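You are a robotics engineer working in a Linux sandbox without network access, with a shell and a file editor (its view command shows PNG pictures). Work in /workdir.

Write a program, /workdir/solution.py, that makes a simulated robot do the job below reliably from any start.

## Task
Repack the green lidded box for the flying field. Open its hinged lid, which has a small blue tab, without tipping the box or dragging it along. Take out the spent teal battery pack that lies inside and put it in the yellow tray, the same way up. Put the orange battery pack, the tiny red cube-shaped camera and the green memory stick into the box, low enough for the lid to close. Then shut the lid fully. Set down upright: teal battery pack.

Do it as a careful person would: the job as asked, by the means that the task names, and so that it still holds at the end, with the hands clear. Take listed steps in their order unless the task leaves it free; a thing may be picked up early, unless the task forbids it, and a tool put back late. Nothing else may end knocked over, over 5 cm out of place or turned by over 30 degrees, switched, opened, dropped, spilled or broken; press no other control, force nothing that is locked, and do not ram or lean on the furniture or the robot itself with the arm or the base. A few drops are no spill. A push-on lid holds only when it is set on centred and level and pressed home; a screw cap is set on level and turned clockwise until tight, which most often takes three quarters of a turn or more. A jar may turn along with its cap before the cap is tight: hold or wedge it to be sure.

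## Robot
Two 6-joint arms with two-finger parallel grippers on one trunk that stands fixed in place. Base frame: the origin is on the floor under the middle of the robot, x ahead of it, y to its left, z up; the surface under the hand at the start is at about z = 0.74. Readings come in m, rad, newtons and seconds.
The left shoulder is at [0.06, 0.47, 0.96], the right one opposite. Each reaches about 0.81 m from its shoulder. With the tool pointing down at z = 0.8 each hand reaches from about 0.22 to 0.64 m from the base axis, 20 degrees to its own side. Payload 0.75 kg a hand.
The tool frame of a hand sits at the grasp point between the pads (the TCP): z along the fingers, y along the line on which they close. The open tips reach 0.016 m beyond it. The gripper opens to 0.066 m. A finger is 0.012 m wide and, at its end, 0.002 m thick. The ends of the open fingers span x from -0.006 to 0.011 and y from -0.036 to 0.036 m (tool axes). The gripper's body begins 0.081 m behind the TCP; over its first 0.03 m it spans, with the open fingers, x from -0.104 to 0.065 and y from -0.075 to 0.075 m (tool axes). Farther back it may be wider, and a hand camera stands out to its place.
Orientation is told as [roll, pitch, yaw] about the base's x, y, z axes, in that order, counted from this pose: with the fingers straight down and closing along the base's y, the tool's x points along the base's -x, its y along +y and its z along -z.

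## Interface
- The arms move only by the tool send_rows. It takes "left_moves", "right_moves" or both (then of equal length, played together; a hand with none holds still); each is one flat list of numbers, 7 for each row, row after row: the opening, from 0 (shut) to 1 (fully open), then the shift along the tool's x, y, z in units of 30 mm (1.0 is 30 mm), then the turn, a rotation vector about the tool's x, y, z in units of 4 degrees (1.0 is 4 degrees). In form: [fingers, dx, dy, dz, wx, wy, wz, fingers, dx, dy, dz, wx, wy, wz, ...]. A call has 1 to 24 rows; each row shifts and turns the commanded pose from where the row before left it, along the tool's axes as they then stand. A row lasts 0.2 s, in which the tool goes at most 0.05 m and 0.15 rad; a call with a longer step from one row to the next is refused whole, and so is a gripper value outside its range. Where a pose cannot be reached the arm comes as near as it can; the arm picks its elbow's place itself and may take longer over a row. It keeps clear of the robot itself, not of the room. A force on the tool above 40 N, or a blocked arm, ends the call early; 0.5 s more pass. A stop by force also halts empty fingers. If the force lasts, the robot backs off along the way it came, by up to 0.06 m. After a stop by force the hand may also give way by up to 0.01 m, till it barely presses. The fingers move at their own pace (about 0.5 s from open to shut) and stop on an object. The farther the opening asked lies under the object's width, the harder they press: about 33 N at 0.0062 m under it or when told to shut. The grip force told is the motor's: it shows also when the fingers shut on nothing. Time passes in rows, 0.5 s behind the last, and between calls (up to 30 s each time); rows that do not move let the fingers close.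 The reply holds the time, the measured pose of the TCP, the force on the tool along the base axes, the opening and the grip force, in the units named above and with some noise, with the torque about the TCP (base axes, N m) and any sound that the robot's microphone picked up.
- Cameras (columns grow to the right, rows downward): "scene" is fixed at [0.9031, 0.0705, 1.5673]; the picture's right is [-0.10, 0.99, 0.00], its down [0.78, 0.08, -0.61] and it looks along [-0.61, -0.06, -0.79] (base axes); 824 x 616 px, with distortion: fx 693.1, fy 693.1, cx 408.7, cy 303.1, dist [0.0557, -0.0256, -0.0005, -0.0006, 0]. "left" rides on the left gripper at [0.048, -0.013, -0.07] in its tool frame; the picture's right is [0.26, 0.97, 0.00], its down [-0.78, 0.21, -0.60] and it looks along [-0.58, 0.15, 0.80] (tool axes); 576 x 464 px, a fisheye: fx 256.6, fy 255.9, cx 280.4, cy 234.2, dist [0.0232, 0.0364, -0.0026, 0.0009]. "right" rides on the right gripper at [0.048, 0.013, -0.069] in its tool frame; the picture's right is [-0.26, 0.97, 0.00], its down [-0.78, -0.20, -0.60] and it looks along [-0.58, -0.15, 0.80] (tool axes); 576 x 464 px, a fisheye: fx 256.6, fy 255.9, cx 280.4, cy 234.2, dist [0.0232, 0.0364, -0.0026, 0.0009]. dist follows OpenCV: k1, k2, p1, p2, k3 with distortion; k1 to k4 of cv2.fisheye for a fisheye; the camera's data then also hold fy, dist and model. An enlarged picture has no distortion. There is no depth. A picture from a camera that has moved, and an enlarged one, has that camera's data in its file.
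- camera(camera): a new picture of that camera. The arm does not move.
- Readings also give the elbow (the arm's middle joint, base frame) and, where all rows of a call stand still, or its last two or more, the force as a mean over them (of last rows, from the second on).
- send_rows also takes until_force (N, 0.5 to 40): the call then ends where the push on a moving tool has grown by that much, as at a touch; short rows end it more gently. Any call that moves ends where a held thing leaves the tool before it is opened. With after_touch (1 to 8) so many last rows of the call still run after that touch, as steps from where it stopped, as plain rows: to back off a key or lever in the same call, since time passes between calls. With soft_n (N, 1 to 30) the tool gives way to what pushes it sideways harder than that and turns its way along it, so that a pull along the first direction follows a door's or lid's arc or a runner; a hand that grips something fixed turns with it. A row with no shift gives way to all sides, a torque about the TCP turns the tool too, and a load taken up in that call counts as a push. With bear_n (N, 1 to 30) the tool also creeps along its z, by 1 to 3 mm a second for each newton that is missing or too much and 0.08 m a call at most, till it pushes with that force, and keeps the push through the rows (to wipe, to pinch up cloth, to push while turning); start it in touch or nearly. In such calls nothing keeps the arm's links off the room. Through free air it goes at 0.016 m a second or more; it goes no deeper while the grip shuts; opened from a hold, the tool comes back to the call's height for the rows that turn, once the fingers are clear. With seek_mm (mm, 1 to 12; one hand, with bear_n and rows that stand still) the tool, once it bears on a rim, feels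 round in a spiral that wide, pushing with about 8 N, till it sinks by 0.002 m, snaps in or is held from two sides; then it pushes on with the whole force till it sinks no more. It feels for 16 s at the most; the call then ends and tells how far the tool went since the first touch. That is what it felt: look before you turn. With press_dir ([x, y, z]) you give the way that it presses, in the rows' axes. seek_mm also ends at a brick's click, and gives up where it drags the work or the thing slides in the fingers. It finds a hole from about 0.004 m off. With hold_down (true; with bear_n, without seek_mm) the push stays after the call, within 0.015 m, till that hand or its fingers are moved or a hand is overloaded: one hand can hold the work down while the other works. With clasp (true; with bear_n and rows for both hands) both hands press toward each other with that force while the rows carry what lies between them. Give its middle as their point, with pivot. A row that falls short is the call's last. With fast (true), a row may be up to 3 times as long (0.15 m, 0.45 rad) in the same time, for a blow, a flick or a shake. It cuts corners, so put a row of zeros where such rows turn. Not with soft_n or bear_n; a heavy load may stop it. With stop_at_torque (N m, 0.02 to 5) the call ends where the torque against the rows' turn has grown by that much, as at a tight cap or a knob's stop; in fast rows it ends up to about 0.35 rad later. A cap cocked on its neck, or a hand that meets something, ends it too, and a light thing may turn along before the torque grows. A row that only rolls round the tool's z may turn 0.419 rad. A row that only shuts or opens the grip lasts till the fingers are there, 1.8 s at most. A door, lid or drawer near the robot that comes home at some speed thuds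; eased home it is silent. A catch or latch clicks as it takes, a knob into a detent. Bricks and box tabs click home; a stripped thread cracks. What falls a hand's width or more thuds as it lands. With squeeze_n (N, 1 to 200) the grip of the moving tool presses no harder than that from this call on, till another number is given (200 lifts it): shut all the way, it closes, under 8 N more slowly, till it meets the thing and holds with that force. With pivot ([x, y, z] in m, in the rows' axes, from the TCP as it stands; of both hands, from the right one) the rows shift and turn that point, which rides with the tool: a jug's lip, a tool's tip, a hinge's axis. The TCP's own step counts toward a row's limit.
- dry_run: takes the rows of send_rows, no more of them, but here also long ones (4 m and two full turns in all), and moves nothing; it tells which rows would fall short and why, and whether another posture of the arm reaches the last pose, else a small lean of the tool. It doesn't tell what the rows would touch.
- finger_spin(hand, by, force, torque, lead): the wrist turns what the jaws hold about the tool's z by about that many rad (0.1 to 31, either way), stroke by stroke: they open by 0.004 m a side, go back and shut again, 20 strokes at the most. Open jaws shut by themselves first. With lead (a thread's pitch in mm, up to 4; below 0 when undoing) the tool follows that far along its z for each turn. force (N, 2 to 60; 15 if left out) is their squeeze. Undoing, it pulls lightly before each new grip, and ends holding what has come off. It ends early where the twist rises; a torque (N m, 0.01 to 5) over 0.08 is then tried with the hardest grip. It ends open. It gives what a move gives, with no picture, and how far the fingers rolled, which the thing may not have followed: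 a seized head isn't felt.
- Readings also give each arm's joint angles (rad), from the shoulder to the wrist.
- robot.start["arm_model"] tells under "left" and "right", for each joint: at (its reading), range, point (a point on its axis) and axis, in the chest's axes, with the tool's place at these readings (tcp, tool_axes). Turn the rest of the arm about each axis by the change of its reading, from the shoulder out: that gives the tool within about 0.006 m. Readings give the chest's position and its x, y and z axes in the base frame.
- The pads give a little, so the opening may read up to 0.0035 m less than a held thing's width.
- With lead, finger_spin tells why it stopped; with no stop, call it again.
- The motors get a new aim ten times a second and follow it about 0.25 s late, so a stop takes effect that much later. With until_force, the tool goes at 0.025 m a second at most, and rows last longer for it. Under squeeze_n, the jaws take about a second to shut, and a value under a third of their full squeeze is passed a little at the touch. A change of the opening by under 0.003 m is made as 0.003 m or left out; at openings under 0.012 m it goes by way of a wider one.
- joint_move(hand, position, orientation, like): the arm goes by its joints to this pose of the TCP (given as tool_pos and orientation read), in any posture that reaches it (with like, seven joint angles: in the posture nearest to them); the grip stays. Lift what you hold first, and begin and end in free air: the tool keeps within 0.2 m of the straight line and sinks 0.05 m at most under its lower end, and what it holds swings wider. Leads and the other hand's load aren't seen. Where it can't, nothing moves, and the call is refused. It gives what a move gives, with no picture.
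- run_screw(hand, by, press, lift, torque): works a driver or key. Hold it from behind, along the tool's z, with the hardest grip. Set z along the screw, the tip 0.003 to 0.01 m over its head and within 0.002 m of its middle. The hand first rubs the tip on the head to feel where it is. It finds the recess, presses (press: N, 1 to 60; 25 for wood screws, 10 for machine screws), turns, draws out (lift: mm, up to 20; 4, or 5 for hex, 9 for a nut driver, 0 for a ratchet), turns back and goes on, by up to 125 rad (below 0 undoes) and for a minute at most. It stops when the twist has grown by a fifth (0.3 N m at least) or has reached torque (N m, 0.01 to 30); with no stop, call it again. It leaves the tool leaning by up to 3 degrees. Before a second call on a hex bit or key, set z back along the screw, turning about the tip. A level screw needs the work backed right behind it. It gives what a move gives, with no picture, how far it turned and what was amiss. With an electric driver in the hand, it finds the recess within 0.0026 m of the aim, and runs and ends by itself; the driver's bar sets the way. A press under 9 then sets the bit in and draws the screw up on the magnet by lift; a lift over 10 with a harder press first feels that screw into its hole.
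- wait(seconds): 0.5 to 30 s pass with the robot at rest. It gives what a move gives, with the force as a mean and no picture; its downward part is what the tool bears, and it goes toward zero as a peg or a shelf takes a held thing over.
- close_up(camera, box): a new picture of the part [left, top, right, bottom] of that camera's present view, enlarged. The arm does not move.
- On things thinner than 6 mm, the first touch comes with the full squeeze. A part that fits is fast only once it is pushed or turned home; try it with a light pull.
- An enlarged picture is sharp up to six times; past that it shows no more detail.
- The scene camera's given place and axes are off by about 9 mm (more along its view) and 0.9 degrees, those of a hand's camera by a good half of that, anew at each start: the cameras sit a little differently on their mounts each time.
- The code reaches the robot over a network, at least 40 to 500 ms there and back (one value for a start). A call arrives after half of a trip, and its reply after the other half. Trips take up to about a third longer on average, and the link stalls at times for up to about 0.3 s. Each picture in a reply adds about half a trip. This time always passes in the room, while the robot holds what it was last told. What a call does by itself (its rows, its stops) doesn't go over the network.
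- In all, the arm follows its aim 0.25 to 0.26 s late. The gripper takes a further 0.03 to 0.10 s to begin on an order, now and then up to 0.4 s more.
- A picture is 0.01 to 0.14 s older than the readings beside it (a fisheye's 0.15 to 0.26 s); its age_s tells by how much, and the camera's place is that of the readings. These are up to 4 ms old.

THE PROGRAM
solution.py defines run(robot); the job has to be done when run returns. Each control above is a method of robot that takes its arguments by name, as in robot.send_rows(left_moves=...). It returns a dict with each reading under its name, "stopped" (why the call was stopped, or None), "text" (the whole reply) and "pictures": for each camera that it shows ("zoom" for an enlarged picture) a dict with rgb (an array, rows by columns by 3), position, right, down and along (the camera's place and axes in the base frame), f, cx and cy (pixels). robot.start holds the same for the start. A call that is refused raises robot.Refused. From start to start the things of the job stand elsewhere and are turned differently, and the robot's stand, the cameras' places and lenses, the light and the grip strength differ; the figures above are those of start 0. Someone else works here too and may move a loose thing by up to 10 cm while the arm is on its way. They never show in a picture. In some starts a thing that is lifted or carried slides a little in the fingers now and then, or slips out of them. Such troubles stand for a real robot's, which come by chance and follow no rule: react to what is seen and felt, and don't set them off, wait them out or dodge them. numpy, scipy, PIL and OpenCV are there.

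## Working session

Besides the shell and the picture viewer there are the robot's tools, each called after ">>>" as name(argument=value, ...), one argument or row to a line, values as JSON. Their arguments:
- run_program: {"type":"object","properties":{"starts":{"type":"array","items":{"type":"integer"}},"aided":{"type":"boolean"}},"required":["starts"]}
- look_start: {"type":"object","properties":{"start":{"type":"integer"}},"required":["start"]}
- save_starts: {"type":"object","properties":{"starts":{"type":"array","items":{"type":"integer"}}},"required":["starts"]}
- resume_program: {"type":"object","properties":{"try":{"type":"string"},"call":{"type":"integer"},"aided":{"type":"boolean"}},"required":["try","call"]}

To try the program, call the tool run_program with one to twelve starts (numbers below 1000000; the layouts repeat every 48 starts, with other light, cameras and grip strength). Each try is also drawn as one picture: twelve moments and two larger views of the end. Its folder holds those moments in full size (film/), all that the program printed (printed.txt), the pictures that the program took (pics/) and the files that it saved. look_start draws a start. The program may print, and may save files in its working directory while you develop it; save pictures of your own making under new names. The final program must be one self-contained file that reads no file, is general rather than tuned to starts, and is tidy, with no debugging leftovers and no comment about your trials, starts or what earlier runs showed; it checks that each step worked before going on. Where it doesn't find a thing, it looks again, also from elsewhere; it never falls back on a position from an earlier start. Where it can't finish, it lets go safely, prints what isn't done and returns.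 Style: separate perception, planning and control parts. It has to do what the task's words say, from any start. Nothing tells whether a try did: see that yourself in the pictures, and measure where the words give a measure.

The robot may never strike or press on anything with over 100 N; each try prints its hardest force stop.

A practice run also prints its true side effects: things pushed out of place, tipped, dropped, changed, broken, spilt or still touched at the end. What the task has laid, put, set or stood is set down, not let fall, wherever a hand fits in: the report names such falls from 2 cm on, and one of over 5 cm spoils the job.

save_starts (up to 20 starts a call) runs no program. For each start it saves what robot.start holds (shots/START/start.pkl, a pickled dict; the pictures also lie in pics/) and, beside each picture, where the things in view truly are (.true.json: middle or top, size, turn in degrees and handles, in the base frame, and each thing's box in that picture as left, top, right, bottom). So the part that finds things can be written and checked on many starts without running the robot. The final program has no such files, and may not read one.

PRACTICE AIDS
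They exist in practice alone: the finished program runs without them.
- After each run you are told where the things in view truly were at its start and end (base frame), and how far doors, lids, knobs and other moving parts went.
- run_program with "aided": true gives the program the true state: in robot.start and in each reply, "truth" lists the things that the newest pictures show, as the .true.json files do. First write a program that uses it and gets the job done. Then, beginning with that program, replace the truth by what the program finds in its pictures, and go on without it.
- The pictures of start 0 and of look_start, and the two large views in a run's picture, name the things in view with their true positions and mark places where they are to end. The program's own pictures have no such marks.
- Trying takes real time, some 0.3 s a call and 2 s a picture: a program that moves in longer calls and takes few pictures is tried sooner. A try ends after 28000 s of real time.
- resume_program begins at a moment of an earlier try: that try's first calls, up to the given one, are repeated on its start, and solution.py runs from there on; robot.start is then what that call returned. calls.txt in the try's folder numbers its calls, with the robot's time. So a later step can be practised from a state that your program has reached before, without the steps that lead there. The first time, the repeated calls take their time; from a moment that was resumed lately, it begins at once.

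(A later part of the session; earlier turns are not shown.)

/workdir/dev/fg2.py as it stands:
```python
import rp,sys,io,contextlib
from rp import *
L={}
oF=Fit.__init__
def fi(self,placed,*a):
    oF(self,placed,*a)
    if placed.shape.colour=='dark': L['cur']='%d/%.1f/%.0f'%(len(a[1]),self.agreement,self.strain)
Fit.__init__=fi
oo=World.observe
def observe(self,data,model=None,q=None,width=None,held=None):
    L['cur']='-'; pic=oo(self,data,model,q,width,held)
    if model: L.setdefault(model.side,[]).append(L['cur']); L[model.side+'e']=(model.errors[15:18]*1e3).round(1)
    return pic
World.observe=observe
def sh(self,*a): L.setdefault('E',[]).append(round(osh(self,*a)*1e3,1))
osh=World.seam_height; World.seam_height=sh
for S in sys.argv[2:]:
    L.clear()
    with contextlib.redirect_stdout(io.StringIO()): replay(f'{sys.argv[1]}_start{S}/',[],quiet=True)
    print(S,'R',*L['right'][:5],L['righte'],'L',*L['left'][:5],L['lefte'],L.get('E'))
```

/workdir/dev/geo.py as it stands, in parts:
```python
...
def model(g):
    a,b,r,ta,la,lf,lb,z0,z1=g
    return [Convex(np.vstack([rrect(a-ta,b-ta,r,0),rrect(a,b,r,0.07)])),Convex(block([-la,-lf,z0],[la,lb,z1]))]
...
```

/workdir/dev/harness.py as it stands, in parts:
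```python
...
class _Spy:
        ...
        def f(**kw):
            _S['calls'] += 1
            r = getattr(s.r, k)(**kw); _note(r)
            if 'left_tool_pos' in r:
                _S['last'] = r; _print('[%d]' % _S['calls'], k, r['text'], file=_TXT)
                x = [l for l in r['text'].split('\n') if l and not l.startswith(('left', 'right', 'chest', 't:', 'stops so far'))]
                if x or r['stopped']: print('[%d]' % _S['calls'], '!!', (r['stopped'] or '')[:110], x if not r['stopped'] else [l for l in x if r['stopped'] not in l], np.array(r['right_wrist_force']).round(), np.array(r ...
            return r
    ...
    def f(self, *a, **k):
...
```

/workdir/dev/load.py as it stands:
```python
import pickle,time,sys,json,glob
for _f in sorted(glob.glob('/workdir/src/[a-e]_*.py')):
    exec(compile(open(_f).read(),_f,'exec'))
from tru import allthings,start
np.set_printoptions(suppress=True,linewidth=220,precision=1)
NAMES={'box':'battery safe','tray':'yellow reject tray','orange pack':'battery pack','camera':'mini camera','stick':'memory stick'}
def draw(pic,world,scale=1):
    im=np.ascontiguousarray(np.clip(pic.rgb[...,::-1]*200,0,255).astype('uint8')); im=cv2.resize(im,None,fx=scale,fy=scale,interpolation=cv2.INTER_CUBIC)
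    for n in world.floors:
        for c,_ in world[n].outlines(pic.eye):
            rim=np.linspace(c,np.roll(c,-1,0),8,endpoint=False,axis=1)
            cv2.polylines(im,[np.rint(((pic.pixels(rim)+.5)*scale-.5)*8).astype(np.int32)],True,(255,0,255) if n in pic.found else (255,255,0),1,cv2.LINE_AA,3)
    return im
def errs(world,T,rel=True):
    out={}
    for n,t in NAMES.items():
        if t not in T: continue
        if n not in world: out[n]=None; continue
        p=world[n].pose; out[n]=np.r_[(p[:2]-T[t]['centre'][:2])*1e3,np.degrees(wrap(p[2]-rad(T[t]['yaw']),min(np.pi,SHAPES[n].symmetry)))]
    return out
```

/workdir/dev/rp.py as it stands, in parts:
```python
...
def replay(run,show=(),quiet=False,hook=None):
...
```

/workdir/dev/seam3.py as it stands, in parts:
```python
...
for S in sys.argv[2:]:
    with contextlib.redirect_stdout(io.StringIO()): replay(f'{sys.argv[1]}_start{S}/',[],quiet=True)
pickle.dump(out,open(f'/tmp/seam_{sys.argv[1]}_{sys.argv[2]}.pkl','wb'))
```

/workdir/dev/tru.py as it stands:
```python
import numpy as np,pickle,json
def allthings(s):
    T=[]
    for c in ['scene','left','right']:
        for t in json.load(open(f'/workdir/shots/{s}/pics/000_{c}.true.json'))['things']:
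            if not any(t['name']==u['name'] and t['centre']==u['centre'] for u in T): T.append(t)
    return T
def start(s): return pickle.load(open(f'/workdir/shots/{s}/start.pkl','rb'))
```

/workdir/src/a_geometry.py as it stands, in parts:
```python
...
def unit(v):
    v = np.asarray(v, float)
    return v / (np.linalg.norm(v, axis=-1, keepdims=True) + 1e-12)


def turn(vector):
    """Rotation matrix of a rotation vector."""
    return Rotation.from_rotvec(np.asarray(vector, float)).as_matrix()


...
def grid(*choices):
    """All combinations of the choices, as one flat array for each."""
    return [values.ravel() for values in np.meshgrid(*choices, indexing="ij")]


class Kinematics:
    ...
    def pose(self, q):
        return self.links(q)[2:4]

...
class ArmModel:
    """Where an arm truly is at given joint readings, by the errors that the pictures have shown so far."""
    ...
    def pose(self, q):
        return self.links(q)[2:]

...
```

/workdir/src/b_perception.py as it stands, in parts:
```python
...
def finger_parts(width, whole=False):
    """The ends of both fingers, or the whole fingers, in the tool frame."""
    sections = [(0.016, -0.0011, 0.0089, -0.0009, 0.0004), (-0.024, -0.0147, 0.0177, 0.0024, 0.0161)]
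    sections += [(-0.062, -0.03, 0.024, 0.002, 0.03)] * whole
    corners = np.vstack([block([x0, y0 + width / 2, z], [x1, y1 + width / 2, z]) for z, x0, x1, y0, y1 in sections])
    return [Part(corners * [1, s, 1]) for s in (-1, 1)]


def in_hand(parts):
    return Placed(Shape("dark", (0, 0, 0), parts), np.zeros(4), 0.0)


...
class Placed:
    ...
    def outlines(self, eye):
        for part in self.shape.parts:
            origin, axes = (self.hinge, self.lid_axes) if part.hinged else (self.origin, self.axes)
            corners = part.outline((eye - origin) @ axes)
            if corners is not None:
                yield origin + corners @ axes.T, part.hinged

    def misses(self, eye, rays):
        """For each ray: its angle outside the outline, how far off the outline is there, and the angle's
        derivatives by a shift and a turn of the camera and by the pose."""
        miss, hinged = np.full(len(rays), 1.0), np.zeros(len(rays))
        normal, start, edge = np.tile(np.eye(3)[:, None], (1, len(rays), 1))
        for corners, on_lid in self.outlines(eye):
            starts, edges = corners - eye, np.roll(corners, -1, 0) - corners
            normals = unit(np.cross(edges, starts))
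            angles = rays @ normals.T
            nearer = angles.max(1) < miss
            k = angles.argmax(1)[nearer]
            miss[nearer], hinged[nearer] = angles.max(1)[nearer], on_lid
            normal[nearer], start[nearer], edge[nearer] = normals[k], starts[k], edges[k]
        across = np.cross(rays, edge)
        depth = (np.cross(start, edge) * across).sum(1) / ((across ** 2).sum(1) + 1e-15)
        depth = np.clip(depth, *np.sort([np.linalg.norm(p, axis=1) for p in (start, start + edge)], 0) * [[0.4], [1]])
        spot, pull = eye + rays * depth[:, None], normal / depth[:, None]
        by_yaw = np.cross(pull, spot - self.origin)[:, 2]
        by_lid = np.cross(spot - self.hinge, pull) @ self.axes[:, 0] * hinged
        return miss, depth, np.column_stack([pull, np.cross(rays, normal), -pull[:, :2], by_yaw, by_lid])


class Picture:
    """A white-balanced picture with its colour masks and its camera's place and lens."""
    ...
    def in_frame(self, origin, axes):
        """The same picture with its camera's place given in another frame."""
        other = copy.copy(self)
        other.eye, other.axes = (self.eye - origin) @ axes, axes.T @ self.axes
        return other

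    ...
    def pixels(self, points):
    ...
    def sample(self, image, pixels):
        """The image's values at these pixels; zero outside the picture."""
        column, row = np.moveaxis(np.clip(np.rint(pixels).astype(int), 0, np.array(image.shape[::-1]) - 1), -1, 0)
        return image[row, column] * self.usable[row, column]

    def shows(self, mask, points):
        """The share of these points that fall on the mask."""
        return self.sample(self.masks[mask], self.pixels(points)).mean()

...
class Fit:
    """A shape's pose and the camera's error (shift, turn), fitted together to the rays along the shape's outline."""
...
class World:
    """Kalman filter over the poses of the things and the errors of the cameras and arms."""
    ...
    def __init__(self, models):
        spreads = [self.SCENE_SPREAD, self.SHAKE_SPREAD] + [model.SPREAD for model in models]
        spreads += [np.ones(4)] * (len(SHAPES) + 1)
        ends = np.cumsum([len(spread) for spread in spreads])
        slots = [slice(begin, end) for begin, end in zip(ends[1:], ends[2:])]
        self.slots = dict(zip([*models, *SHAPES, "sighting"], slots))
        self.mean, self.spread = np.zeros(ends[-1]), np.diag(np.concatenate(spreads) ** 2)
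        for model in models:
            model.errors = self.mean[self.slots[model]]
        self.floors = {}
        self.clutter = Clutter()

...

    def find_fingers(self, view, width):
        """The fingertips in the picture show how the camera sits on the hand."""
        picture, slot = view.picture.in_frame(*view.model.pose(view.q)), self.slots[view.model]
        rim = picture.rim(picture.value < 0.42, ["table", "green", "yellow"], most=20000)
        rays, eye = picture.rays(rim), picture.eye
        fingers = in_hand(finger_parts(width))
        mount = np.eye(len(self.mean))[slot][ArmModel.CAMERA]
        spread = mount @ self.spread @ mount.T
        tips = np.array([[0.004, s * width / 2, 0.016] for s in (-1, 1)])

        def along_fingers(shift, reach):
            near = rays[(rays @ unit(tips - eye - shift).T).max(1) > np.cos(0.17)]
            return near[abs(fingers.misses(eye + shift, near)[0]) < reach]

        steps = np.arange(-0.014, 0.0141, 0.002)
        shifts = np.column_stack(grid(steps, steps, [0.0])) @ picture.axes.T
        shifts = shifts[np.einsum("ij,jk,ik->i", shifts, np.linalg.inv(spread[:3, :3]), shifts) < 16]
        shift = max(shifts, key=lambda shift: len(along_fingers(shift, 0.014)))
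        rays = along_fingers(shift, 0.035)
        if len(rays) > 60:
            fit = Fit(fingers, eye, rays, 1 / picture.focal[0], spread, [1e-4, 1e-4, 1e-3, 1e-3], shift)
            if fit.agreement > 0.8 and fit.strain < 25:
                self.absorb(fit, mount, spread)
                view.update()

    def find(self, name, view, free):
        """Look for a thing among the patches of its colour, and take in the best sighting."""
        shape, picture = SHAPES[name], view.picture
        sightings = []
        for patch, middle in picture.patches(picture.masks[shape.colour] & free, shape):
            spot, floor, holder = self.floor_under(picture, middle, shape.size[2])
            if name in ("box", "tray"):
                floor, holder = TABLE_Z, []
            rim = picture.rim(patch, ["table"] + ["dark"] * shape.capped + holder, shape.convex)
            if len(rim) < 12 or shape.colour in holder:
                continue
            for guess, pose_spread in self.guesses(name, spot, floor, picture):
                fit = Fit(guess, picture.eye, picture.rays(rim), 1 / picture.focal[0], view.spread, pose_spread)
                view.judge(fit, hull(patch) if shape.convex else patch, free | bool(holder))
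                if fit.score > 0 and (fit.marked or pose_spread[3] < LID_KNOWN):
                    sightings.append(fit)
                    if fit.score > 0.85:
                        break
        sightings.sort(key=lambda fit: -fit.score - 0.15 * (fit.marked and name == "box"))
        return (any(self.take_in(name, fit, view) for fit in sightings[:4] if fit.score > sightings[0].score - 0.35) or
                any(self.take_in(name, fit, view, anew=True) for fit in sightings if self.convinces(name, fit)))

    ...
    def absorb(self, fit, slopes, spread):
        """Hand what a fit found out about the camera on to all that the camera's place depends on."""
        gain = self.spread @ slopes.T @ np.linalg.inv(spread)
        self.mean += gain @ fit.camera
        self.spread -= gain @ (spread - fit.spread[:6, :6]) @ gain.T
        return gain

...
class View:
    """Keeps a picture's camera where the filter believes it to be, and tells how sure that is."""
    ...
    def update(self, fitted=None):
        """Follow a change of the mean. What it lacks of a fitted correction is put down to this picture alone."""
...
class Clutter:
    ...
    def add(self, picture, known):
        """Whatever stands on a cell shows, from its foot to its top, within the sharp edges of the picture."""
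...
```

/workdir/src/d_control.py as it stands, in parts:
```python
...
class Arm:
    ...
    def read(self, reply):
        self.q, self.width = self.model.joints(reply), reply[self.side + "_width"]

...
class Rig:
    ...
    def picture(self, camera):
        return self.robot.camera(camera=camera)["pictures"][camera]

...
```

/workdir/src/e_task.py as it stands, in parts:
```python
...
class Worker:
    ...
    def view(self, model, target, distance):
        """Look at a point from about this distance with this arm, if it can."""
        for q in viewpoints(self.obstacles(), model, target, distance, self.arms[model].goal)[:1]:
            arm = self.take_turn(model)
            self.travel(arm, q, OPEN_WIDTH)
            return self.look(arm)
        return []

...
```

View /workdir/v/a.png

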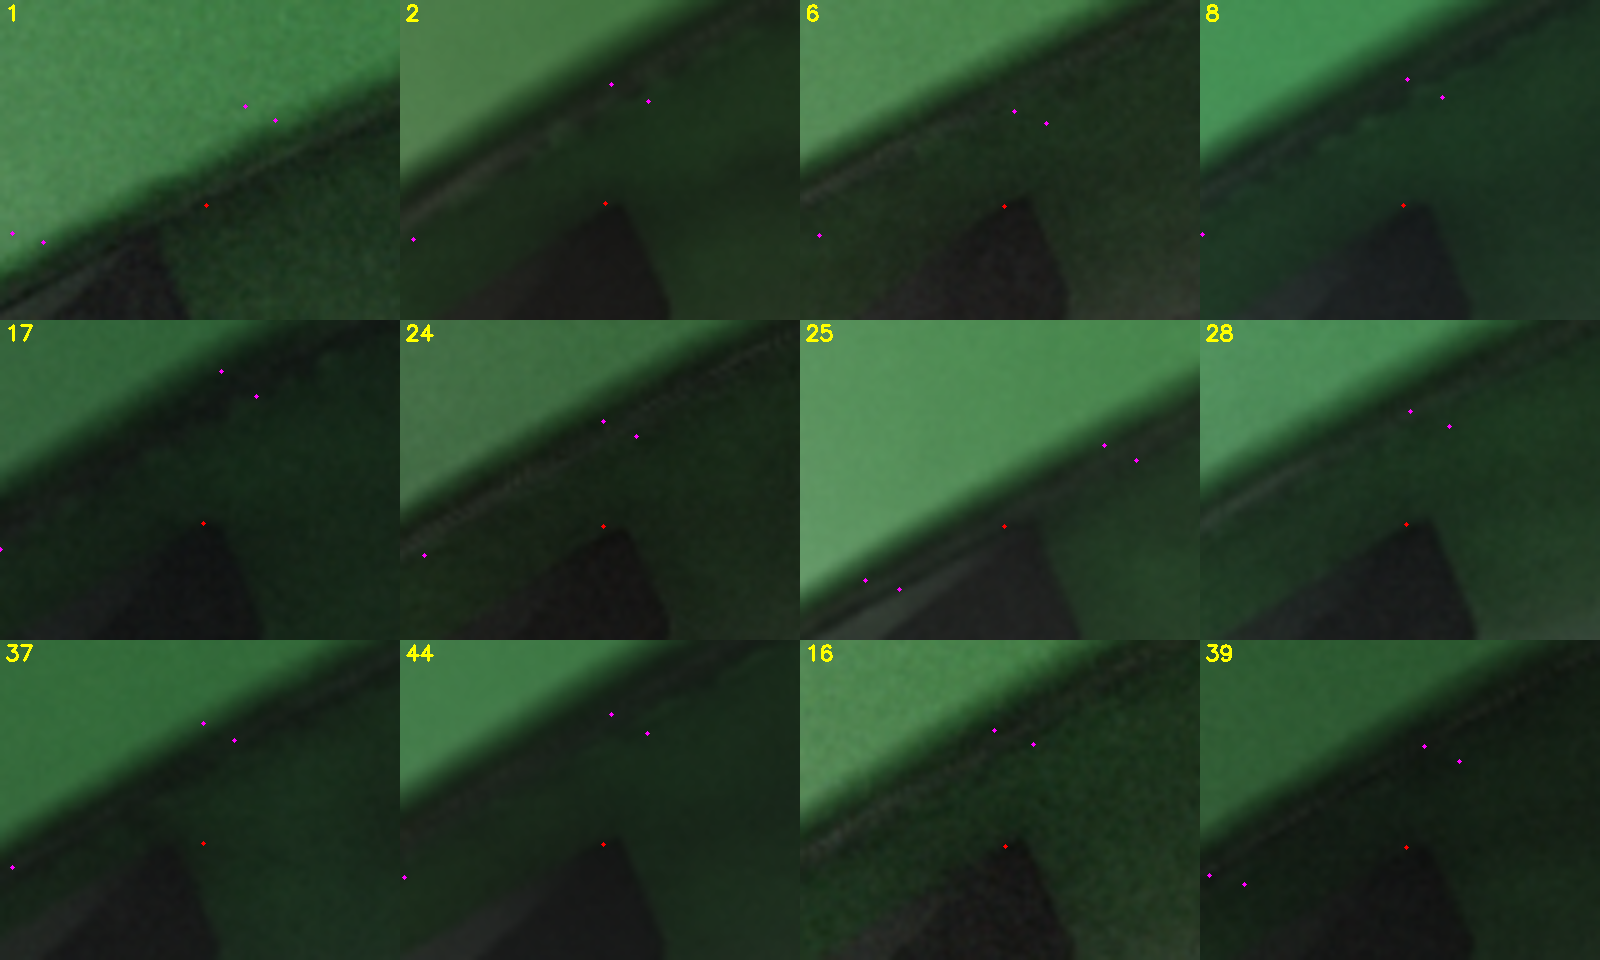

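```bash
cd /workdir/dev && export OMP_NUM_THREADS=1 && (python fg2.py 033 1 37 & python fg2.py 033 2 39; wait); cd .. && python dev/rp.py 033_start1/ 0 33 36 | tail -5; grep see runs/033_start1/log.txt | head -12 | cut -c1-150
```

```text
1 R 133/0.9/3 128/0.9/4 129/1.0/1 122/0.8/0 133/0.8/0 [-3.7 -3.3 -6.9] L 182/0.9/2 192/1.0/0 255/0.7/1 152/0.6/1 144/0.5/0 [-5.7  0.9  2.9] [np.float64(63.0), np.float64(64.0)]
37 R 105/0.8/1 163/0.7/11 142/0.6/13 204/0.5/7 108/0.7/1 [ 0.8 -0.7 -8.6] L 162/0.8/4 156/0.8/3 113/1.0/1 134/0.3/1 91/0.2/2 [-1.9  4.6  6.7] [np.float64(69.0), np.float64(67.6)]
2 R 146/0.8/0 164/1.0/9 136/0.9/5 201/0.9/1 225/0.8/1 [-1.9  0.2  5. ] L 200/0.8/2 191/1.0/2 175/1.0/1 173/0.2/0 133/0.2/0 [ 0.5 -3.  -5.5] [np.float64(72.2), np.float64(71.8)]
39 R 207/0.9/2 192/0.9/1 125/0.9/1 209/0.8/1 193/0.8/0 [0.  6.3 0.5] L 110/0.9/3 115/0.9/1 137/0.8/9 116/0.2/0 111/0.3/0 [-3.7 -2.   8.5] [np.float64(72.8), np.float64(71.4)]
033_start1/ 0 scene  box(14,-7,-0)lid-0.0/-0.0 tra(2,-1,-0) ora(5,-1,0) sti(7,-5,0) cam(2,-2,3)
033_start1/ 0 left  box(11,-7,-0)lid0.0/-0.0 tra(-0,-1,-1) ora(3,0,-1) sti(8,-6,-1) cam(2,-2,2)
033_start1/ 0 right  box(1,-6,-1)lid0.0/-0.0 tra(-4,-0,-1) ora(-1,1,-1) cam(0,-1,1)
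033_start1/ 33 left  box(-2,-7,-1)lid-0.0/-0.0 cam(3,5,-5)
[0] see scene  box(14,-7,-0)lid-0.0/-0.0 tra(16,-8,-0) ora(19,-8,0) sti(21,-12,0) cam(16,-9,3)
[0] see left  box(11,-7,-0)lid0.0/-0.0 tra(11,-8,-1) ora(13,-7,-1) sti(19,-13,-1) cam(13,-10,2)
[0] see right  box(1,-6,-1)lid0.0/-0.0 tra(-3,-6,-1) ora(-0,-5,-1) cam(1,-6,1)
[7] see left  box(-1,-7,-0)lid0.0/-0.0 tra(-3,-6,-1) sti(7,-12,-0) cam(0,-8,1)
[10] see left  sti(7,-11,-0) cam(-0,-6,1)
[16] see right  box(-4,-6,-1)lid0.0/-0.0 ora(-4,-5,-0) sti(4,-9,-1) cam(-3,-6,1)
[19] see right  box(-4,-7,-1)lid0.0/-0.0 seam tra(-8,-6,-1) ora(-5,-6,-0) sti(3,-10,-0) cam(-3,-7,2)
[23] see right  box(-3,-6,-1)lid0.0/-0.0 seam tra(-8,-7,-1) sti(3,-9,-0)
[29] see right  box(-3,-6,-1)lid0.0/-0.0 seam tra(-6,-6,-1)
[33] see left  box(-2,-7,-1)lid-0.0/-0.0 cam(1,-2,-5)
[37] see left  cam(0,-2,-4)
[63] see right  box(-2,-6,-1)lid0.0/-0.0 seam tra(-6,-7,-1) ora(-4,-5,0) sti(3,-10,-0)
```

```bash
cd /workdir/dev && export OMP_NUM_THREADS=1 && cat > fg3.py <<'EOF'
# draw the finger model on chosen pictures: fg3.py RUN start:call ...
import rp,sys,io,contextlib
from rp import *
ims=[]; C={}
oo=World.observe; osh=World.seam_height
def show(self,data,model,q,width):
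    pic=View(self,Picture(data),model,q).picture.in_frame(*model.pose(q))
    c=pic.pixels([0.004,0,0.016])[0]; x0,y0=int(c[0]-130),int(c[1]-60)
    im=cv2.resize(np.clip(data['rgb'][y0:y0+150,x0:x0+260,::-1]*1.6,0,255).astype('uint8'),None,fx=3,fy=3,interpolation=cv2.INTER_CUBIC)
    for cs,_ in in_hand(finger_parts(width)).outlines(pic.eye):
        rim=np.linspace(cs,np.roll(cs,-1,0),8,endpoint=False,axis=1)
        cv2.polylines(im,[np.rint(((pic.pixels(rim)-[x0,y0]+.5)*3-.5)*8).astype(np.int32)],True,(255,0,255),1,cv2.LINE_AA,3)
    cv2.putText(im,'%s %d w%.1f'%(S,C['c'],width*1e3),(5,20),0,.7,(0,255,255),2); ims.append(im)
def observe(self,data,model=None,q=None,width=None,held=None):
    pic=oo(self,data,model,q,width,held)
    if model and model.side=='right':
        C['w']=width
        if C['c'] in W: show(self,data,model,q,width)
    return pic
def sh(self,data,model,q,tip):
    if C['c'] in W: show(self,data,model,q,C['w'])
World.observe=observe; World.seam_height=sh
for a in sys.argv[2:]:
    S,W=a.split(':'); W=[int(x) for x in W.split(',')]
    with contextlib.redirect_stdout(io.StringIO()): replay(f'{sys.argv[1]}_start{S}/',[],quiet=True,hook=lambda w,n,a,k,c:C.update(c=c))
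cv2.imwrite('/workdir/v/a.png',np.vstack([np.hstack(ims[i:i+2]) for i in range(0,len(ims),2)]))
EOF
grep -E "see right|expected" ../runs/033_start37/log.txt | cut -c1-20 | head -8 | tr '\n' ' '; python fg3.py 033 1:19,23,29,42
```

```text
[0] see right  box(0 [14] see right  box( [17] see right  box( [21] see right  box( [26] see right  box( [43] expected 69.0 | [61] see right  box( [67] see right  box( 
```

View /workdir/v/a.png

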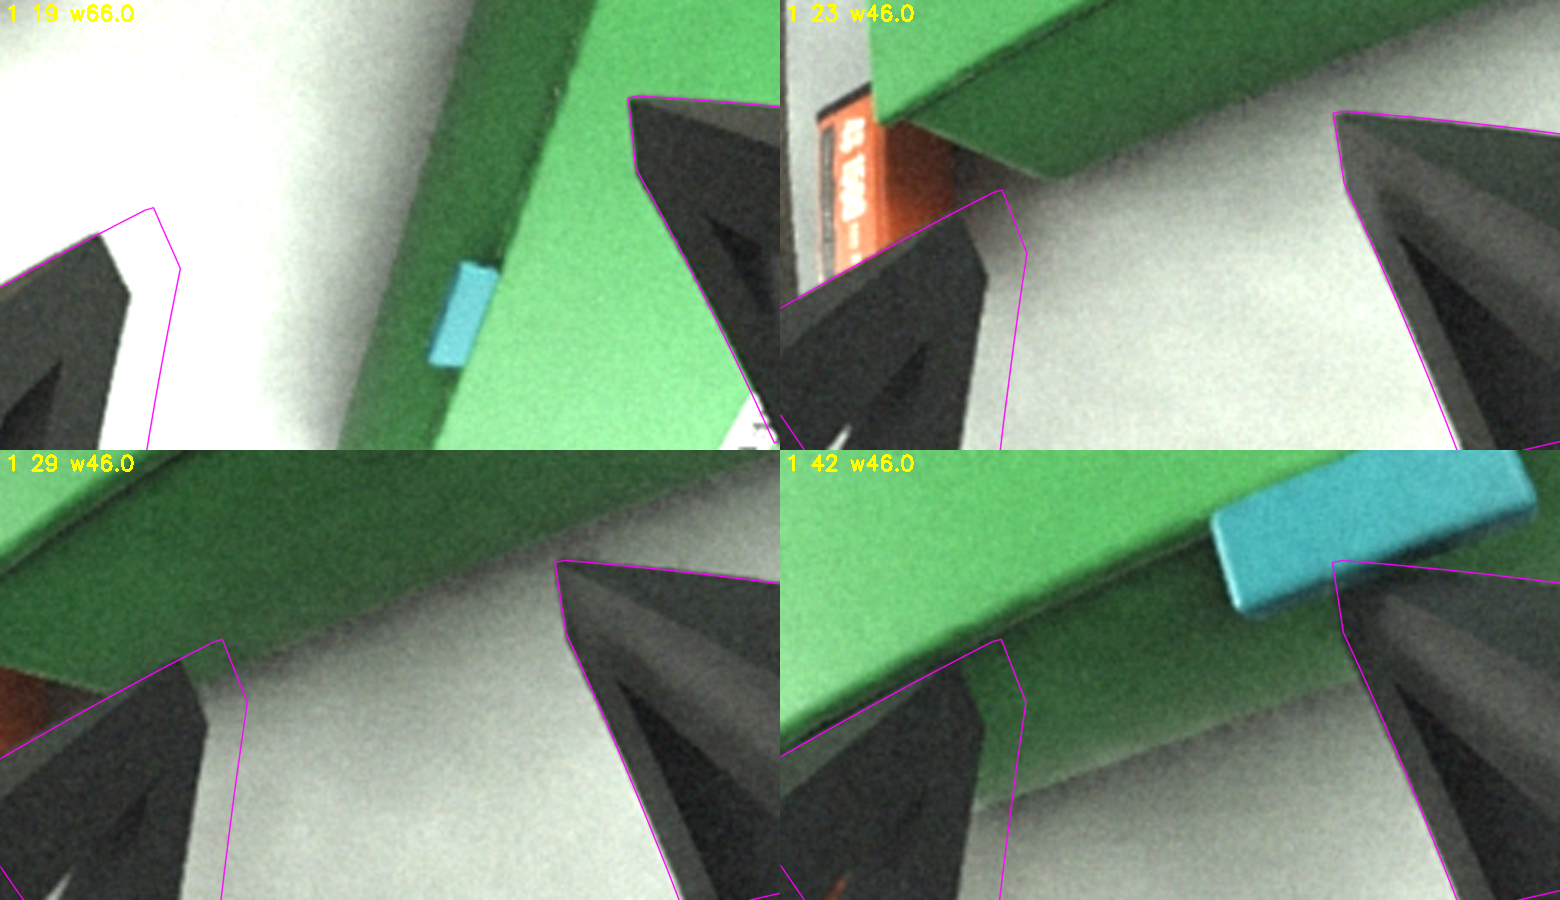

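```bash
cd /workdir && python - <<'EOF'
import re
p='src/b_perception.py'; s=open(p).read()
a=s.index('    def find_fingers(self'); b=s.index('    def find(self, name, view, free)')
s=s[:a]+'''    def find_fingers(self, view, width):
        """The fingertips in the picture show how the camera sits on the hand."""
        picture, slot = view.picture.in_frame(*view.model.pose(view.q)), self.slots[view.model]
        rim = picture.rim(picture.value < 0.42, ["table", "green", "yellow"], most=20000)
        fingers = in_hand(finger_parts(width))
        mount = np.eye(len(self.mean))[slot][ArmModel.CAMERA]
        spread = mount @ self.spread @ mount.T
        outline = fingers.outline_points(picture.eye, 24)
        outline = outline[outline[:, 2] > -0.004]
        across, along = np.arange(-8, 9) * 0.0015, np.arange(-6, 7) * 0.003
        shifts = np.column_stack(grid(across, across, along)) @ picture.axes.T
        strains = np.einsum("ij,jk,ik->i", shifts, np.linalg.inv(spread[:3, :3]), shifts)
        gaps = picture.gaps(rim, outline - shifts[:, None])
        shift = shifts[np.argmin(np.minimum(gaps, 6).mean(1) + 0.02 * strains)]
        rays = picture.rays(rim)
        rays = rays[(rays @ unit(outline - picture.eye - shift).T).max(1) > np.cos(0.025)]
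        if len(rays) > 60:
            fit = Fit(fingers, picture.eye, rays, 1 / picture.focal[0], spread, [1e-4, 1e-4, 1e-3, 1e-3], shift)
            if fit.agreement > 0.8 and fit.strain < 30:
                self.absorb(fit, mount, spread)
                view.update()

'''+s[b:]
s=s.replace('''    def misses(self, eye, rays):''','''    def outline_points(self, eye, count):
        """So many points along each edge of each outline."""
        return np.vstack([np.linspace(corners, np.roll(corners, -1, 0), count, endpoint=False, axis=1).reshape(-1, 3)
                          for corners, _ in self.outlines(eye)])

    def misses(self, eye, rays):''')
s=s.replace('''    def shows(self, mask, points):''','''    def gaps(self, rim, points):
        """How many pixels each of an array of points lies from the nearest pixel of a rim."""
        blank = np.ones(self.value.shape, np.uint8)
        blank[tuple(np.rint(rim).astype(int).T[::-1])] = 0
        distance = cv2.distanceTransform(blank, cv2.DIST_L2, 3)
        return self.sample(distance, self.pixels(points)).reshape(points.shape[:-1])

    def shows(self, mask, points):''')
open(p,'w').write(s)
EOF
cd dev && export OMP_NUM_THREADS=1 && (python fg2.py 033 1 37 2 39 6 8 & python fg2.py 033 16 17 24 25 28 44; wait) | sed 's/np.float64//g'
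```

```text
16 R 121/0.7/3 240/1.0/3 246/1.0/0 240/1.0/3 222/1.0/1 [-5.7  0.4  4.7] L 251/0.9/6 247/1.0/2 240/1.0/0 191/0.6/0 192/0.4/0 [-10.1   4.1   2.8] [(71.9), (73.3)]
17 R 151/0.8/18 104/0.9/0 116/0.7/1 - 75/0.2/0 [  3.1 -10.7 -14.6] L 226/1.0/5 199/0.5/1 220/0.8/4 186/0.5/1 91/0.6/2 [-5.3  4.6  6.2] [(59.5)]
24 R 101/1.0/2 198/1.0/2 209/1.0/2 173/0.9/1 160/1.0/0 [ 3.1  4.9 -4. ] L 225/1.0/0 259/0.9/1 201/1.0/1 129/0.8/2 101/0.3/1 [-0.3 -1.8  2.1] [(71.1)]
25 R 130/0.9/11 101/0.9/0 67/0.8/2 107/0.9/3 109/0.7/1 [ -2.5  -3.2 -13.4] L 203/0.9/2 231/1.0/2 194/1.0/2 193/0.9/1 184/0.6/0 [ 3.1 -2.5  4.3] [(59.6), (60.4)]
28 R 167/0.9/3 249/1.0/3 247/1.0/2 243/1.0/1 232/1.0/1 [-4.9 -2.3  7.4] L 177/0.9/8 196/1.0/6 186/1.0/0 146/0.5/0 125/0.1/0 [ 9.6  3.5 -7.7] [(72.1)]
44 R 103/1.0/2 223/1.0/1 247/1.0/1 - - [-5.  -2.4  1.8] L 259/0.9/2 161/0.9/4 201/1.0/3 153/0.9/1 94/1.0/2 [-4.6  1.4  3.1] [(72.6)]
1 R 90/0.9/3 137/1.0/7 142/1.0/2 117/0.9/0 126/0.9/0 [-3.6 -3.1 -7. ] L 235/0.9/2 238/1.0/1 275/0.8/1 157/0.7/1 150/0.7/1 [-5.7  0.9  2.9] [(63.2), (64.2)]
37 R 126/0.9/3 174/0.6/3 113/0.4/5 153/0.9/7 94/0.8/0 [-0.1 -1.2 -8.3] L 239/1.0/8 203/1.0/1 177/1.0/0 156/0.5/1 78/0.1/0 [-3.  7. 10.] [(68.1), (67.1)]
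2 R 170/1.0/2 237/1.0/1 186/1.0/0 230/1.0/0 250/0.9/1 [-2.   0.1  5.2] L 195/0.9/2 217/1.0/2 202/1.0/1 168/0.2/0 142/0.2/0 [ 0.4 -3.  -5.4] [(72.5), (71.9)]
39 R 224/0.9/2 221/0.9/1 153/0.9/1 222/0.9/1 195/0.9/0 [-0.   6.3  0.7] L 242/1.0/12 259/1.0/1 276/1.0/2 207/0.2/0 122/0.5/0 [-6.9  0.2 13.4] [(72.8), (71.5)]
6 R 96/0.6/15 217/1.0/6 184/1.0/1 209/1.0/2 210/0.9/1 [ 8.8  0.1 -0.2] L 251/0.9/1 226/1.0/1 227/1.0/2 180/0.7/2 87/1.0/1 [ 0.7 -0.   0.7] [(75.4), (73.9)]
8 R 146/0.8/1 203/1.0/6 235/1.0/0 227/0.9/1 176/0.9/0 [-2.3 -1.3  3. ] L 135/0.9/5 114/0.9/5 116/0.9/2 121/0.3/0 174/0.5/0 [ 4.9 -5.5 -0.5] [(72.7), (73.0)]
```

```bash
cd /workdir/dev && export OMP_NUM_THREADS=1 && cat > fg4.py <<'EOF'
from load import *
ims=[]
for S in sys.argv[2:]:
    st,ev=pickle.load(open(f'/workdir/runs/{sys.argv[1]}_start{S}/events.pkl','rb'))
    M={k:ArmModel(st,k) for k in('left','right')}; w=World(list(M.values()))
    a=[e[1] for e in ev if e[0]=='observe' and len(e[1])>1 and e[1][1]=='right'][0]
    data,_,q,width=a[:4]; model=M['right']
    v=View(w,Picture(data),model,q); pic0=v.picture.in_frame(*model.pose(q)); w.find_fingers(v,width); pic=v.picture.in_frame(*model.pose(q))
    x0,y0=140,170
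    im=cv2.resize(np.clip(pic.rgb[y0:y0+170,x0:x0+330,::-1]*230,0,255).astype('uint8'),None,fx=2.4,fy=2.4,interpolation=cv2.INTER_CUBIC)
    for P,col in((pic0,(255,255,0)),(pic,(255,0,255))):
      for cs,_ in in_hand(finger_parts(width)).outlines(P.eye):
        rim=np.linspace(cs,np.roll(cs,-1,0),8,endpoint=False,axis=1)
        cv2.polylines(im,[np.rint(((P.pixels(rim)-[x0,y0]+.5)*2.4-.5)*8).astype(np.int32)],True,col,1,cv2.LINE_AA,3)
    for r in pic.rim(pic.value < 0.42, ["table", "green", "yellow"], most=20000): cv2.circle(im,tuple(((r-[x0,y0]+.5)*2.4).astype(int)),1,(0,0,255),-1)
    ims.append(im)
cv2.imwrite('/workdir/v/a.png',np.vstack([np.hstack(ims[i:i+2]) for i in range(0,len(ims),2)]))
EOF
python fg4.py 033 1 37 25 17
```

```text
(no output)
```

View /workdir/v/a.png

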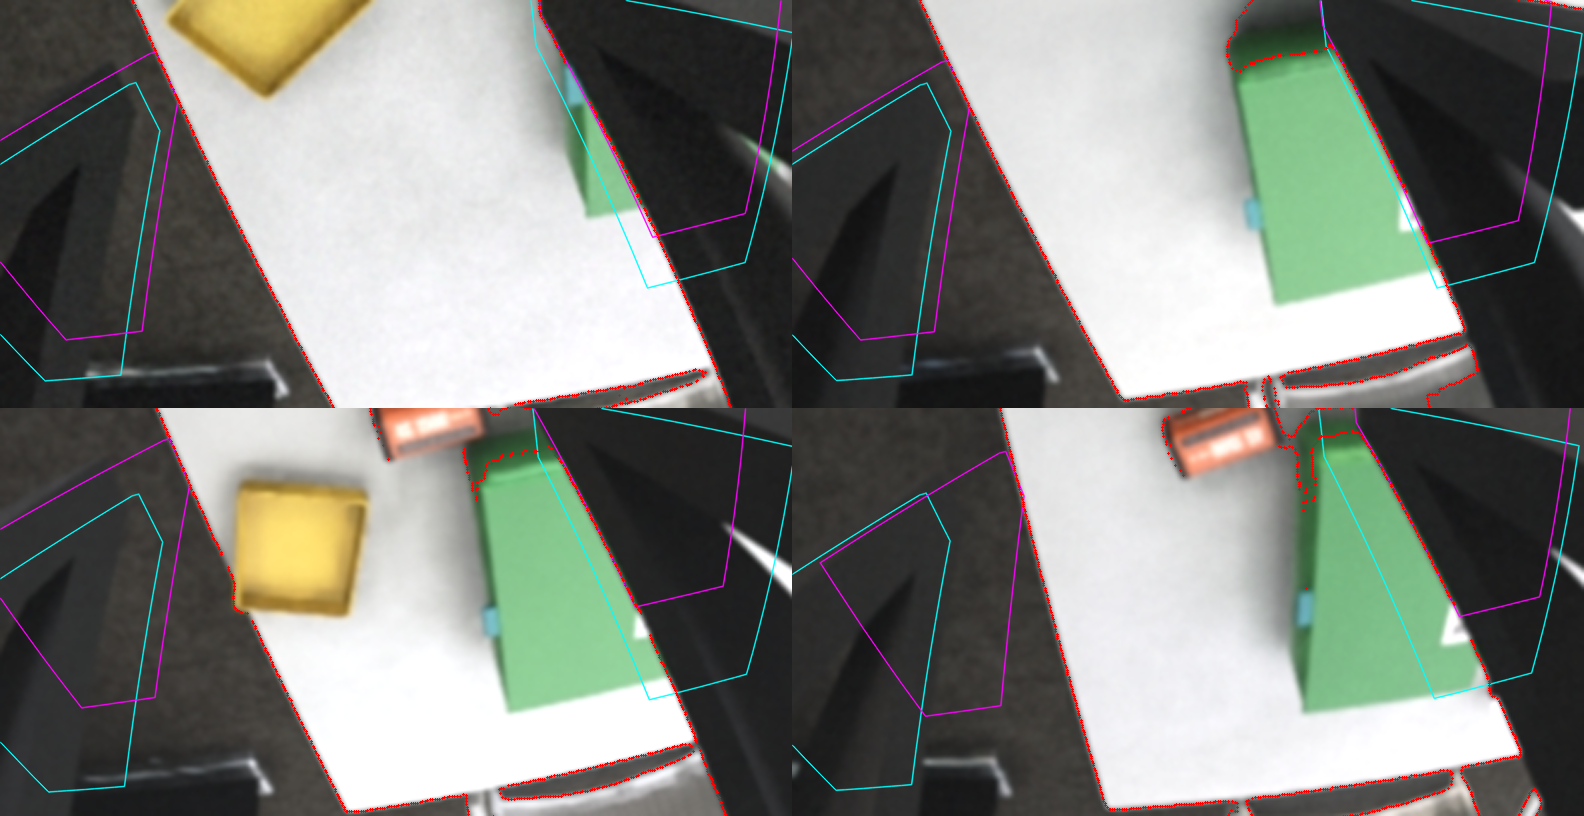

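```bash
cd /workdir && python - <<'EOF'
p='src/b_perception.py'; s=open(p).read()
s=s.replace('''            if fit.agreement > 0.8 and fit.strain < 30:
                self.absorb(fit, mount, spread)''','''            seen = (outline - picture.eye - fit.camera[:3]) @ turn(fit.camera[3:]) + picture.eye
            fit.filled = np.mean(picture.gaps(rim, seen) < 2.5)
            if fit.agreement > 0.8 and fit.filled > 0.8 and fit.strain < 30:
                self.absorb(fit, mount, spread)''')
open(p,'w').write(s)
p='dev/fg2.py'; s=open(p).read()
s=s.replace("L['cur']='%d/%.1f/%.0f'%(len(a[1]),self.agreement,self.strain)","L['cur']=self")
s=s.replace("L.setdefault(model.side,[]).append(L['cur'])","f=L['cur']; L.setdefault(model.side,[]).append(f if f=='-' else '%.2f/%.1f/%.0f'%(f.filled,f.agreement,f.strain))")
open(p,'w').write(s)
EOF
cd dev && export OMP_NUM_THREADS=1 && (python fg2.py 033 1 37 2 39 6 8 & python fg2.py 033 16 17 24 25 28 44; wait) | sed 's/np.float64//g'
```

```text
16 R 0.44/0.7/3 1.00/1.0/3 1.00/1.0/0 0.99/1.0/3 0.73/1.0/1 [-5.7  0.3  4.6] L 0.98/0.9/6 0.99/1.0/2 0.99/1.0/0 0.39/0.6/0 0.22/0.4/0 [-10.1   4.1   2.8] [(71.9), (73.2)]
17 R 0.73/0.8/18 0.94/1.0/4 0.93/0.9/1 0.11/0.9/3 0.23/0.9/1 [-4.6 -5.5  3. ] L 0.79/1.0/5 0.88/0.9/3 0.66/1.0/3 0.89/1.0/5 0.45/0.9/2 [-5.3  2.6  5.2] [(70.4)]
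24 R 0.49/1.0/2 0.70/0.9/1 1.00/1.0/1 0.66/0.9/1 0.46/1.0/2 [ 2.9  4.8 -3.7] L 0.96/1.0/0 1.00/0.9/1 0.94/1.0/1 0.58/0.8/2 0.35/0.3/1 [-0.1 -1.7  2.2] [(70.8)]
25 R 0.81/0.9/11 0.25/0.9/0 0.32/0.7/2 0.53/0.9/7 0.24/0.8/4 [ -2.7  -3.6 -13.5] L 0.93/0.9/2 0.99/1.0/2 0.94/1.0/2 0.74/0.9/1 0.58/0.5/0 [ 3.1 -2.6  4.3] [(59.5), (60.4)]
28 R 0.80/0.9/3 1.00/1.0/7 1.00/1.0/2 0.98/1.0/1 0.75/1.0/1 [-4.9 -2.2  7.8] L 0.91/0.9/8 0.96/1.0/6 0.96/1.0/0 0.37/0.5/0 0.13/0.1/0 [ 9.6  3.5 -7.7] [(72.5)]
44 R 0.49/1.0/2 0.96/1.0/1 1.00/1.0/1 - - [-4.9 -2.3  1.9] L 0.94/0.9/2 0.73/0.9/4 0.77/1.0/5 0.51/0.8/1 0.44/1.0/6 [-4.5  2.   3. ] [(72.9)]
1 R 0.73/0.9/3 1.00/1.0/6 1.00/1.0/0 0.31/0.7/2 0.38/0.8/2 [-7.9 -0.   5. ] L 0.76/0.9/2 1.00/1.0/2 0.95/0.8/1 0.38/0.7/1 0.39/0.7/1 [-5.6  0.7  2.9] [(73.5), (74.7)]
37 R 0.73/0.9/3 0.76/1.0/1 0.62/1.0/3 1.00/1.0/6 0.32/0.9/1 [-3.5  0.5 -1. ] L 0.92/1.0/8 0.92/1.0/1 0.58/1.0/0 0.09/0.5/2 0.04/0.1/0 [-3.   7.2  9.8] [(72.5), (71.9)]
2 R 0.86/1.0/2 1.00/1.0/1 0.79/1.0/0 0.82/1.0/0 0.80/0.9/1 [-2.   0.   5.2] L 0.77/0.9/2 1.00/1.0/2 0.99/1.0/1 0.18/0.3/0 0.26/0.2/0 [ 0.3 -2.7 -5.4] [(72.4), (71.9)]
39 R 0.80/0.9/2 0.96/0.9/1 0.82/0.9/0 0.74/0.9/3 0.73/0.9/2 [0.1 6.2 0.3] L 0.91/1.0/12 0.99/1.0/1 1.00/1.0/2 0.26/0.2/0 0.37/0.5/0 [-6.9  0.2 13.4] [(72.5), (71.2)]
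6 R 0.61/0.6/15 1.00/1.0/6 0.82/1.0/1 0.99/1.0/2 0.77/0.9/1 [ 8.9  0.2 -0.2] L 0.94/0.9/1 1.00/1.0/1 1.00/1.0/2 0.66/0.7/2 0.46/1.0/1 [0.7 0.1 0.4] [(75.6), (74.1)]
8 R 0.42/0.8/1 0.70/1.0/8 1.00/1.0/14 0.76/0.9/1 0.49/0.9/0 [-2.3 -1.2  2.8] L 0.56/0.9/5 1.00/1.0/2 0.97/1.0/6 0.10/0.2/0 0.35/0.3/0 [ 0.5 -0.9  5.4] [(72.4), (72.8)]
```

```bash
cd /workdir && python - <<'EOF'
p='src/b_perception.py'; s=open(p).read()
a=s.index('    def outline_points'); b=s.index('    def misses(self')
s=s[:a]+'''    def outline_points(self, eye, spacing):
        return np.vstack([np.linspace(a, b, int(np.linalg.norm(b - a) / spacing) + 1, endpoint=False)
                          for corners, _ in self.outlines(eye) for a, b in zip(corners, np.roll(corners, -1, 0))])

'''+s[b:]
s=s.replace("fingers.outline_points(picture.eye, 24)","fingers.outline_points(picture.eye, 0.001)")
s=s.replace('''            if fit.agreement > 0.8 and fit.filled > 0.8 and fit.strain < 30:
                self.absorb(fit, mount, spread)
''','''            if fit.agreement > 0.8 and fit.filled > 0.85 and fit.strain < 30:
                self.absorb(fit, mount, spread)
                self.fingers_seen.add(view.model)
''')
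s=s.replace("        self.floors = {}\n","        self.floors, self.fingers_seen = {}, set()\n")
open(p,'w').write(s)
EOF
cd dev && export OMP_NUM_THREADS=1 && (python fg2.py 033 1 37 2 39 6 8 & python fg2.py 033 16 17 24 25 28 44; wait) | sed 's/np.float64//g; s#/[01].[0-9]/[0-9]*##g'
```

```text
16 R 0.39 1.00 1.00 1.00 0.85 [-5.7  0.3  4.6] L 0.94 0.97 0.97 0.44 0.25 [-10.1   4.1   2.8] [(71.9), (73.2)]
17 R 0.62 0.98 0.86 0.27 0.36 [-4.6 -5.5  3. ] L 0.92 0.39 0.70 0.26 0.04 [-5.1  4.7  6.4] [(70.4)]
24 R 0.46 0.87 1.00 0.74 0.70 [ 3.   4.7 -3.7] L 0.97 1.00 0.88 0.37 0.16 [-0.1 -1.7  2.2] [(71.2)]
25 R 0.57 0.95 0.75 0.60 0.68 [-9.4  0.9  4.2] L 0.88 0.97 0.86 0.67 0.35 [ 3.2 -2.5  4.3] [(71.1), (72.3)]
28 R 0.62 1.00 1.00 0.95 0.87 [-5.  -2.2  8. ] L 0.79 0.93 0.90 0.33 0.05 [ 9.3  3.6 -8. ] [(72.7)]
44 R 0.48 0.95 1.00 - - [-4.9 -2.3  1.9] L 0.88 0.62 0.79 0.51 0.36 [-4.5  2.   3. ] [(72.9)]
1 R 0.57 1.00 1.00 0.46 0.43 [-7.8 -0.1  5. ] L 0.89 1.00 0.89 0.44 0.38 [-5.7  0.8  2.9] [(73.3), (74.5)]
37 R 0.54 0.91 0.74 0.98 0.54 [-2.9  0.4 -0.5] L 0.85 0.80 0.70 0.62 0.33 [-2.3  7.1 10.5] [(73.5), (72.8)]
2 R 0.66 1.00 0.74 0.91 0.94 [-2.2  0.1  5.5] L 0.81 1.00 0.96 0.13 0.11 [ 0.3 -2.7 -5.4] [(72.7), (72.1)]
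39 R 0.92 0.92 0.65 0.91 0.82 [-0.1  6.4  0.6] L 0.87 0.96 1.00 0.16 0.23 [-6.9  0.2 13.4] [(72.7), (71.4)]
6 R 0.50 1.00 0.81 0.98 0.89 [ 8.6  0.1 -0.1] L 0.97 1.00 1.00 0.57 0.39 [0.7 0.1 0.4] [(74.4), (73.6)]
8 R 0.42 0.87 1.00 0.87 0.68 [-2.4 -1.2  2.9] L 0.83 1.00 0.96 0.12 0.23 [ 0.4 -1.1  5.5] [(72.7), (73.0)]
```

```bash
cd /workdir && for s in 28 25 37; do echo == $s; grep -B4 -A1 "!!" runs/033_start$s/log.txt | sed -E 's/ +/ /g; s/\| F/F/; s/box \[[^]]*\] //; s/lid -0.0//' | grep -v "see " | cut -c1-260; done; grep -A14 "^\[35\]" runs/033_start28/texts.txt | cut -c1-200 | grep -E "left|stopped"
```

```text
== 28
[34] catch 62.0 [-51.1 -82.3 61.6] 47.6 [-38.3 83.3 52.7] F [-23. -8. 5.] [-28. 22. 4.] y0 t0 
[34] clamp 8 0.0 | y0 t0 
[35] catch 62.0 [-51.1 -82.1 61.6] 47.5 [-38.3 83.5 53.1] F [ 2. -9. -2.] [-11. 17. -0.] y0 t0 
[35] clamp 16 0.0 | y0 t0 
[36] !! stopped in row 1 (left hand): the force on the tool passed its limit at 40 N (the readings are from after the [] [-4. -2. 0.] [ 19. -12. -2.] y0 t0 
[36] catch 62.0 [-50.8 -82.5 61.4] 47.4 [-38. 83.4 52.9] F [-4. -2. 0.] [ 19. -12. -2.] y0 t0 
--
[71] catch 78.60000000000001 [-52.3 -83.8 64.6] 50.0 [-35.6 83.3 56.9] F [ 8. -17. -9.] [ 2. 17. -1.] y0 t0 
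[72] catch 80.10000000000001 [-51.7 -83.7 67.3] 53.0 [-35.5 83.3 56.9] F [ 21. -12. -10.] [ 1. 17. -0.] y0 t0 
[73] catch 81.60000000000001 [-51.2 -83.6 69.8] 55.6 [-35.3 83.2 57. ] F [ 24. -12. -9.] [ 1. 16. -1.] y0 t0 
[73] clamp 25.0 6 | y0 t0 
[74] !! stopped in row 1 (left hand): the force on the tool passed its limit at 40 N (the readings are from after the [] [-6. -2. -1.] [ 19. -14. -2.] y0 t0 
[74] catch 69.8 [-51. -84.3 68.9] 55.1 [-36.1 83.1 55.8] F [-6. -2. -1.] [ 19. -14. -2.] y0 t0 
== 25
[41] expected 70.5 | y0 t0 lid 0.1
[42] catch 73.5 [-48.3 -82.9 70.6] 56.9 [-35.6 82.5 60.9] F [27. -8. -5.] [ 8. 14. -1.] y0 t0 lid 0.1
[43] catch 75.0 [-48.6 -83.2 70.3] 56.5 [-35.7 82.5 61. ] F [29. -8. -6.] [ 8. 14. -0.] y0 t0 lid 0.1
[43] clamp 25.0 6 | y0 t0 lid 0.1
[44] !! stopped in row 1 (left hand): the force on the tool passed its limit at 40 N (the readings are from after the [] [-10. -3. -0.] [11. -6. 0.] y0 t0 lid 0.0
[44] catch 70.3 [-48.9 -83.5 70.6] 56.7 [-33.3 81.7 66.7] F [-10. -3. -0.] [11. -6. 0.] y0 t0 lid 0.0
== 37
[54] catch 77.39999999999999 [-50.9 -81.4 64. ] 49.8 [-38. 82.6 60.8] F [ 26. -8. -11.] [ 5. 14. -1.] y1 t0 lid 0.1
[55] catch 78.89999999999999 [-51.1 -81.6 63.9] 49.7 [-37.9 82.5 61. ] F [ 27. -8. -12.] [ 6. 14. -2.] y1 t0 lid 0.1
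[56] catch 80.4 [-51.4 -81.5 63.8] 49.5 [-37.7 82.2 61.1] F [ 14. -12. -11.] [ 6. 13. -2.] y1 t0 lid 0.1
[56] clamp 25.0 6 | y1 t0 lid 0.1
[57] !! stopped in row 1 (right hand): the force on the tool passed its limit at 40 N (the readings are from after the [] [-1. -0. -1.] [ 4. -2. -1.] y1 t0 lid 0.0
[57] catch 63.8 [-48.8 -82.2 63.9] 50.5 [-38. 82.2 61.6] F [-1. -0. -1.] [ 4. -2. -1.] y1 t0 lid 0.0
left_tool_pos: [0.5566, -0.0047, 0.8034]
left_orientation: [0.265, -0.7, -1.801]
left_wrist_force: [-11.1, 16.9, -0.5]
left_torque: [0.19, 0.12, -0.27]
left_width: 0.0459
left_grip_force: 0.0
left_joint angles: [0.625, 1.127, 0.0, 0.728, 0.689, 0.84, -1.435]
left_elbow: [0.3012, 0.297, 1.0351]
```

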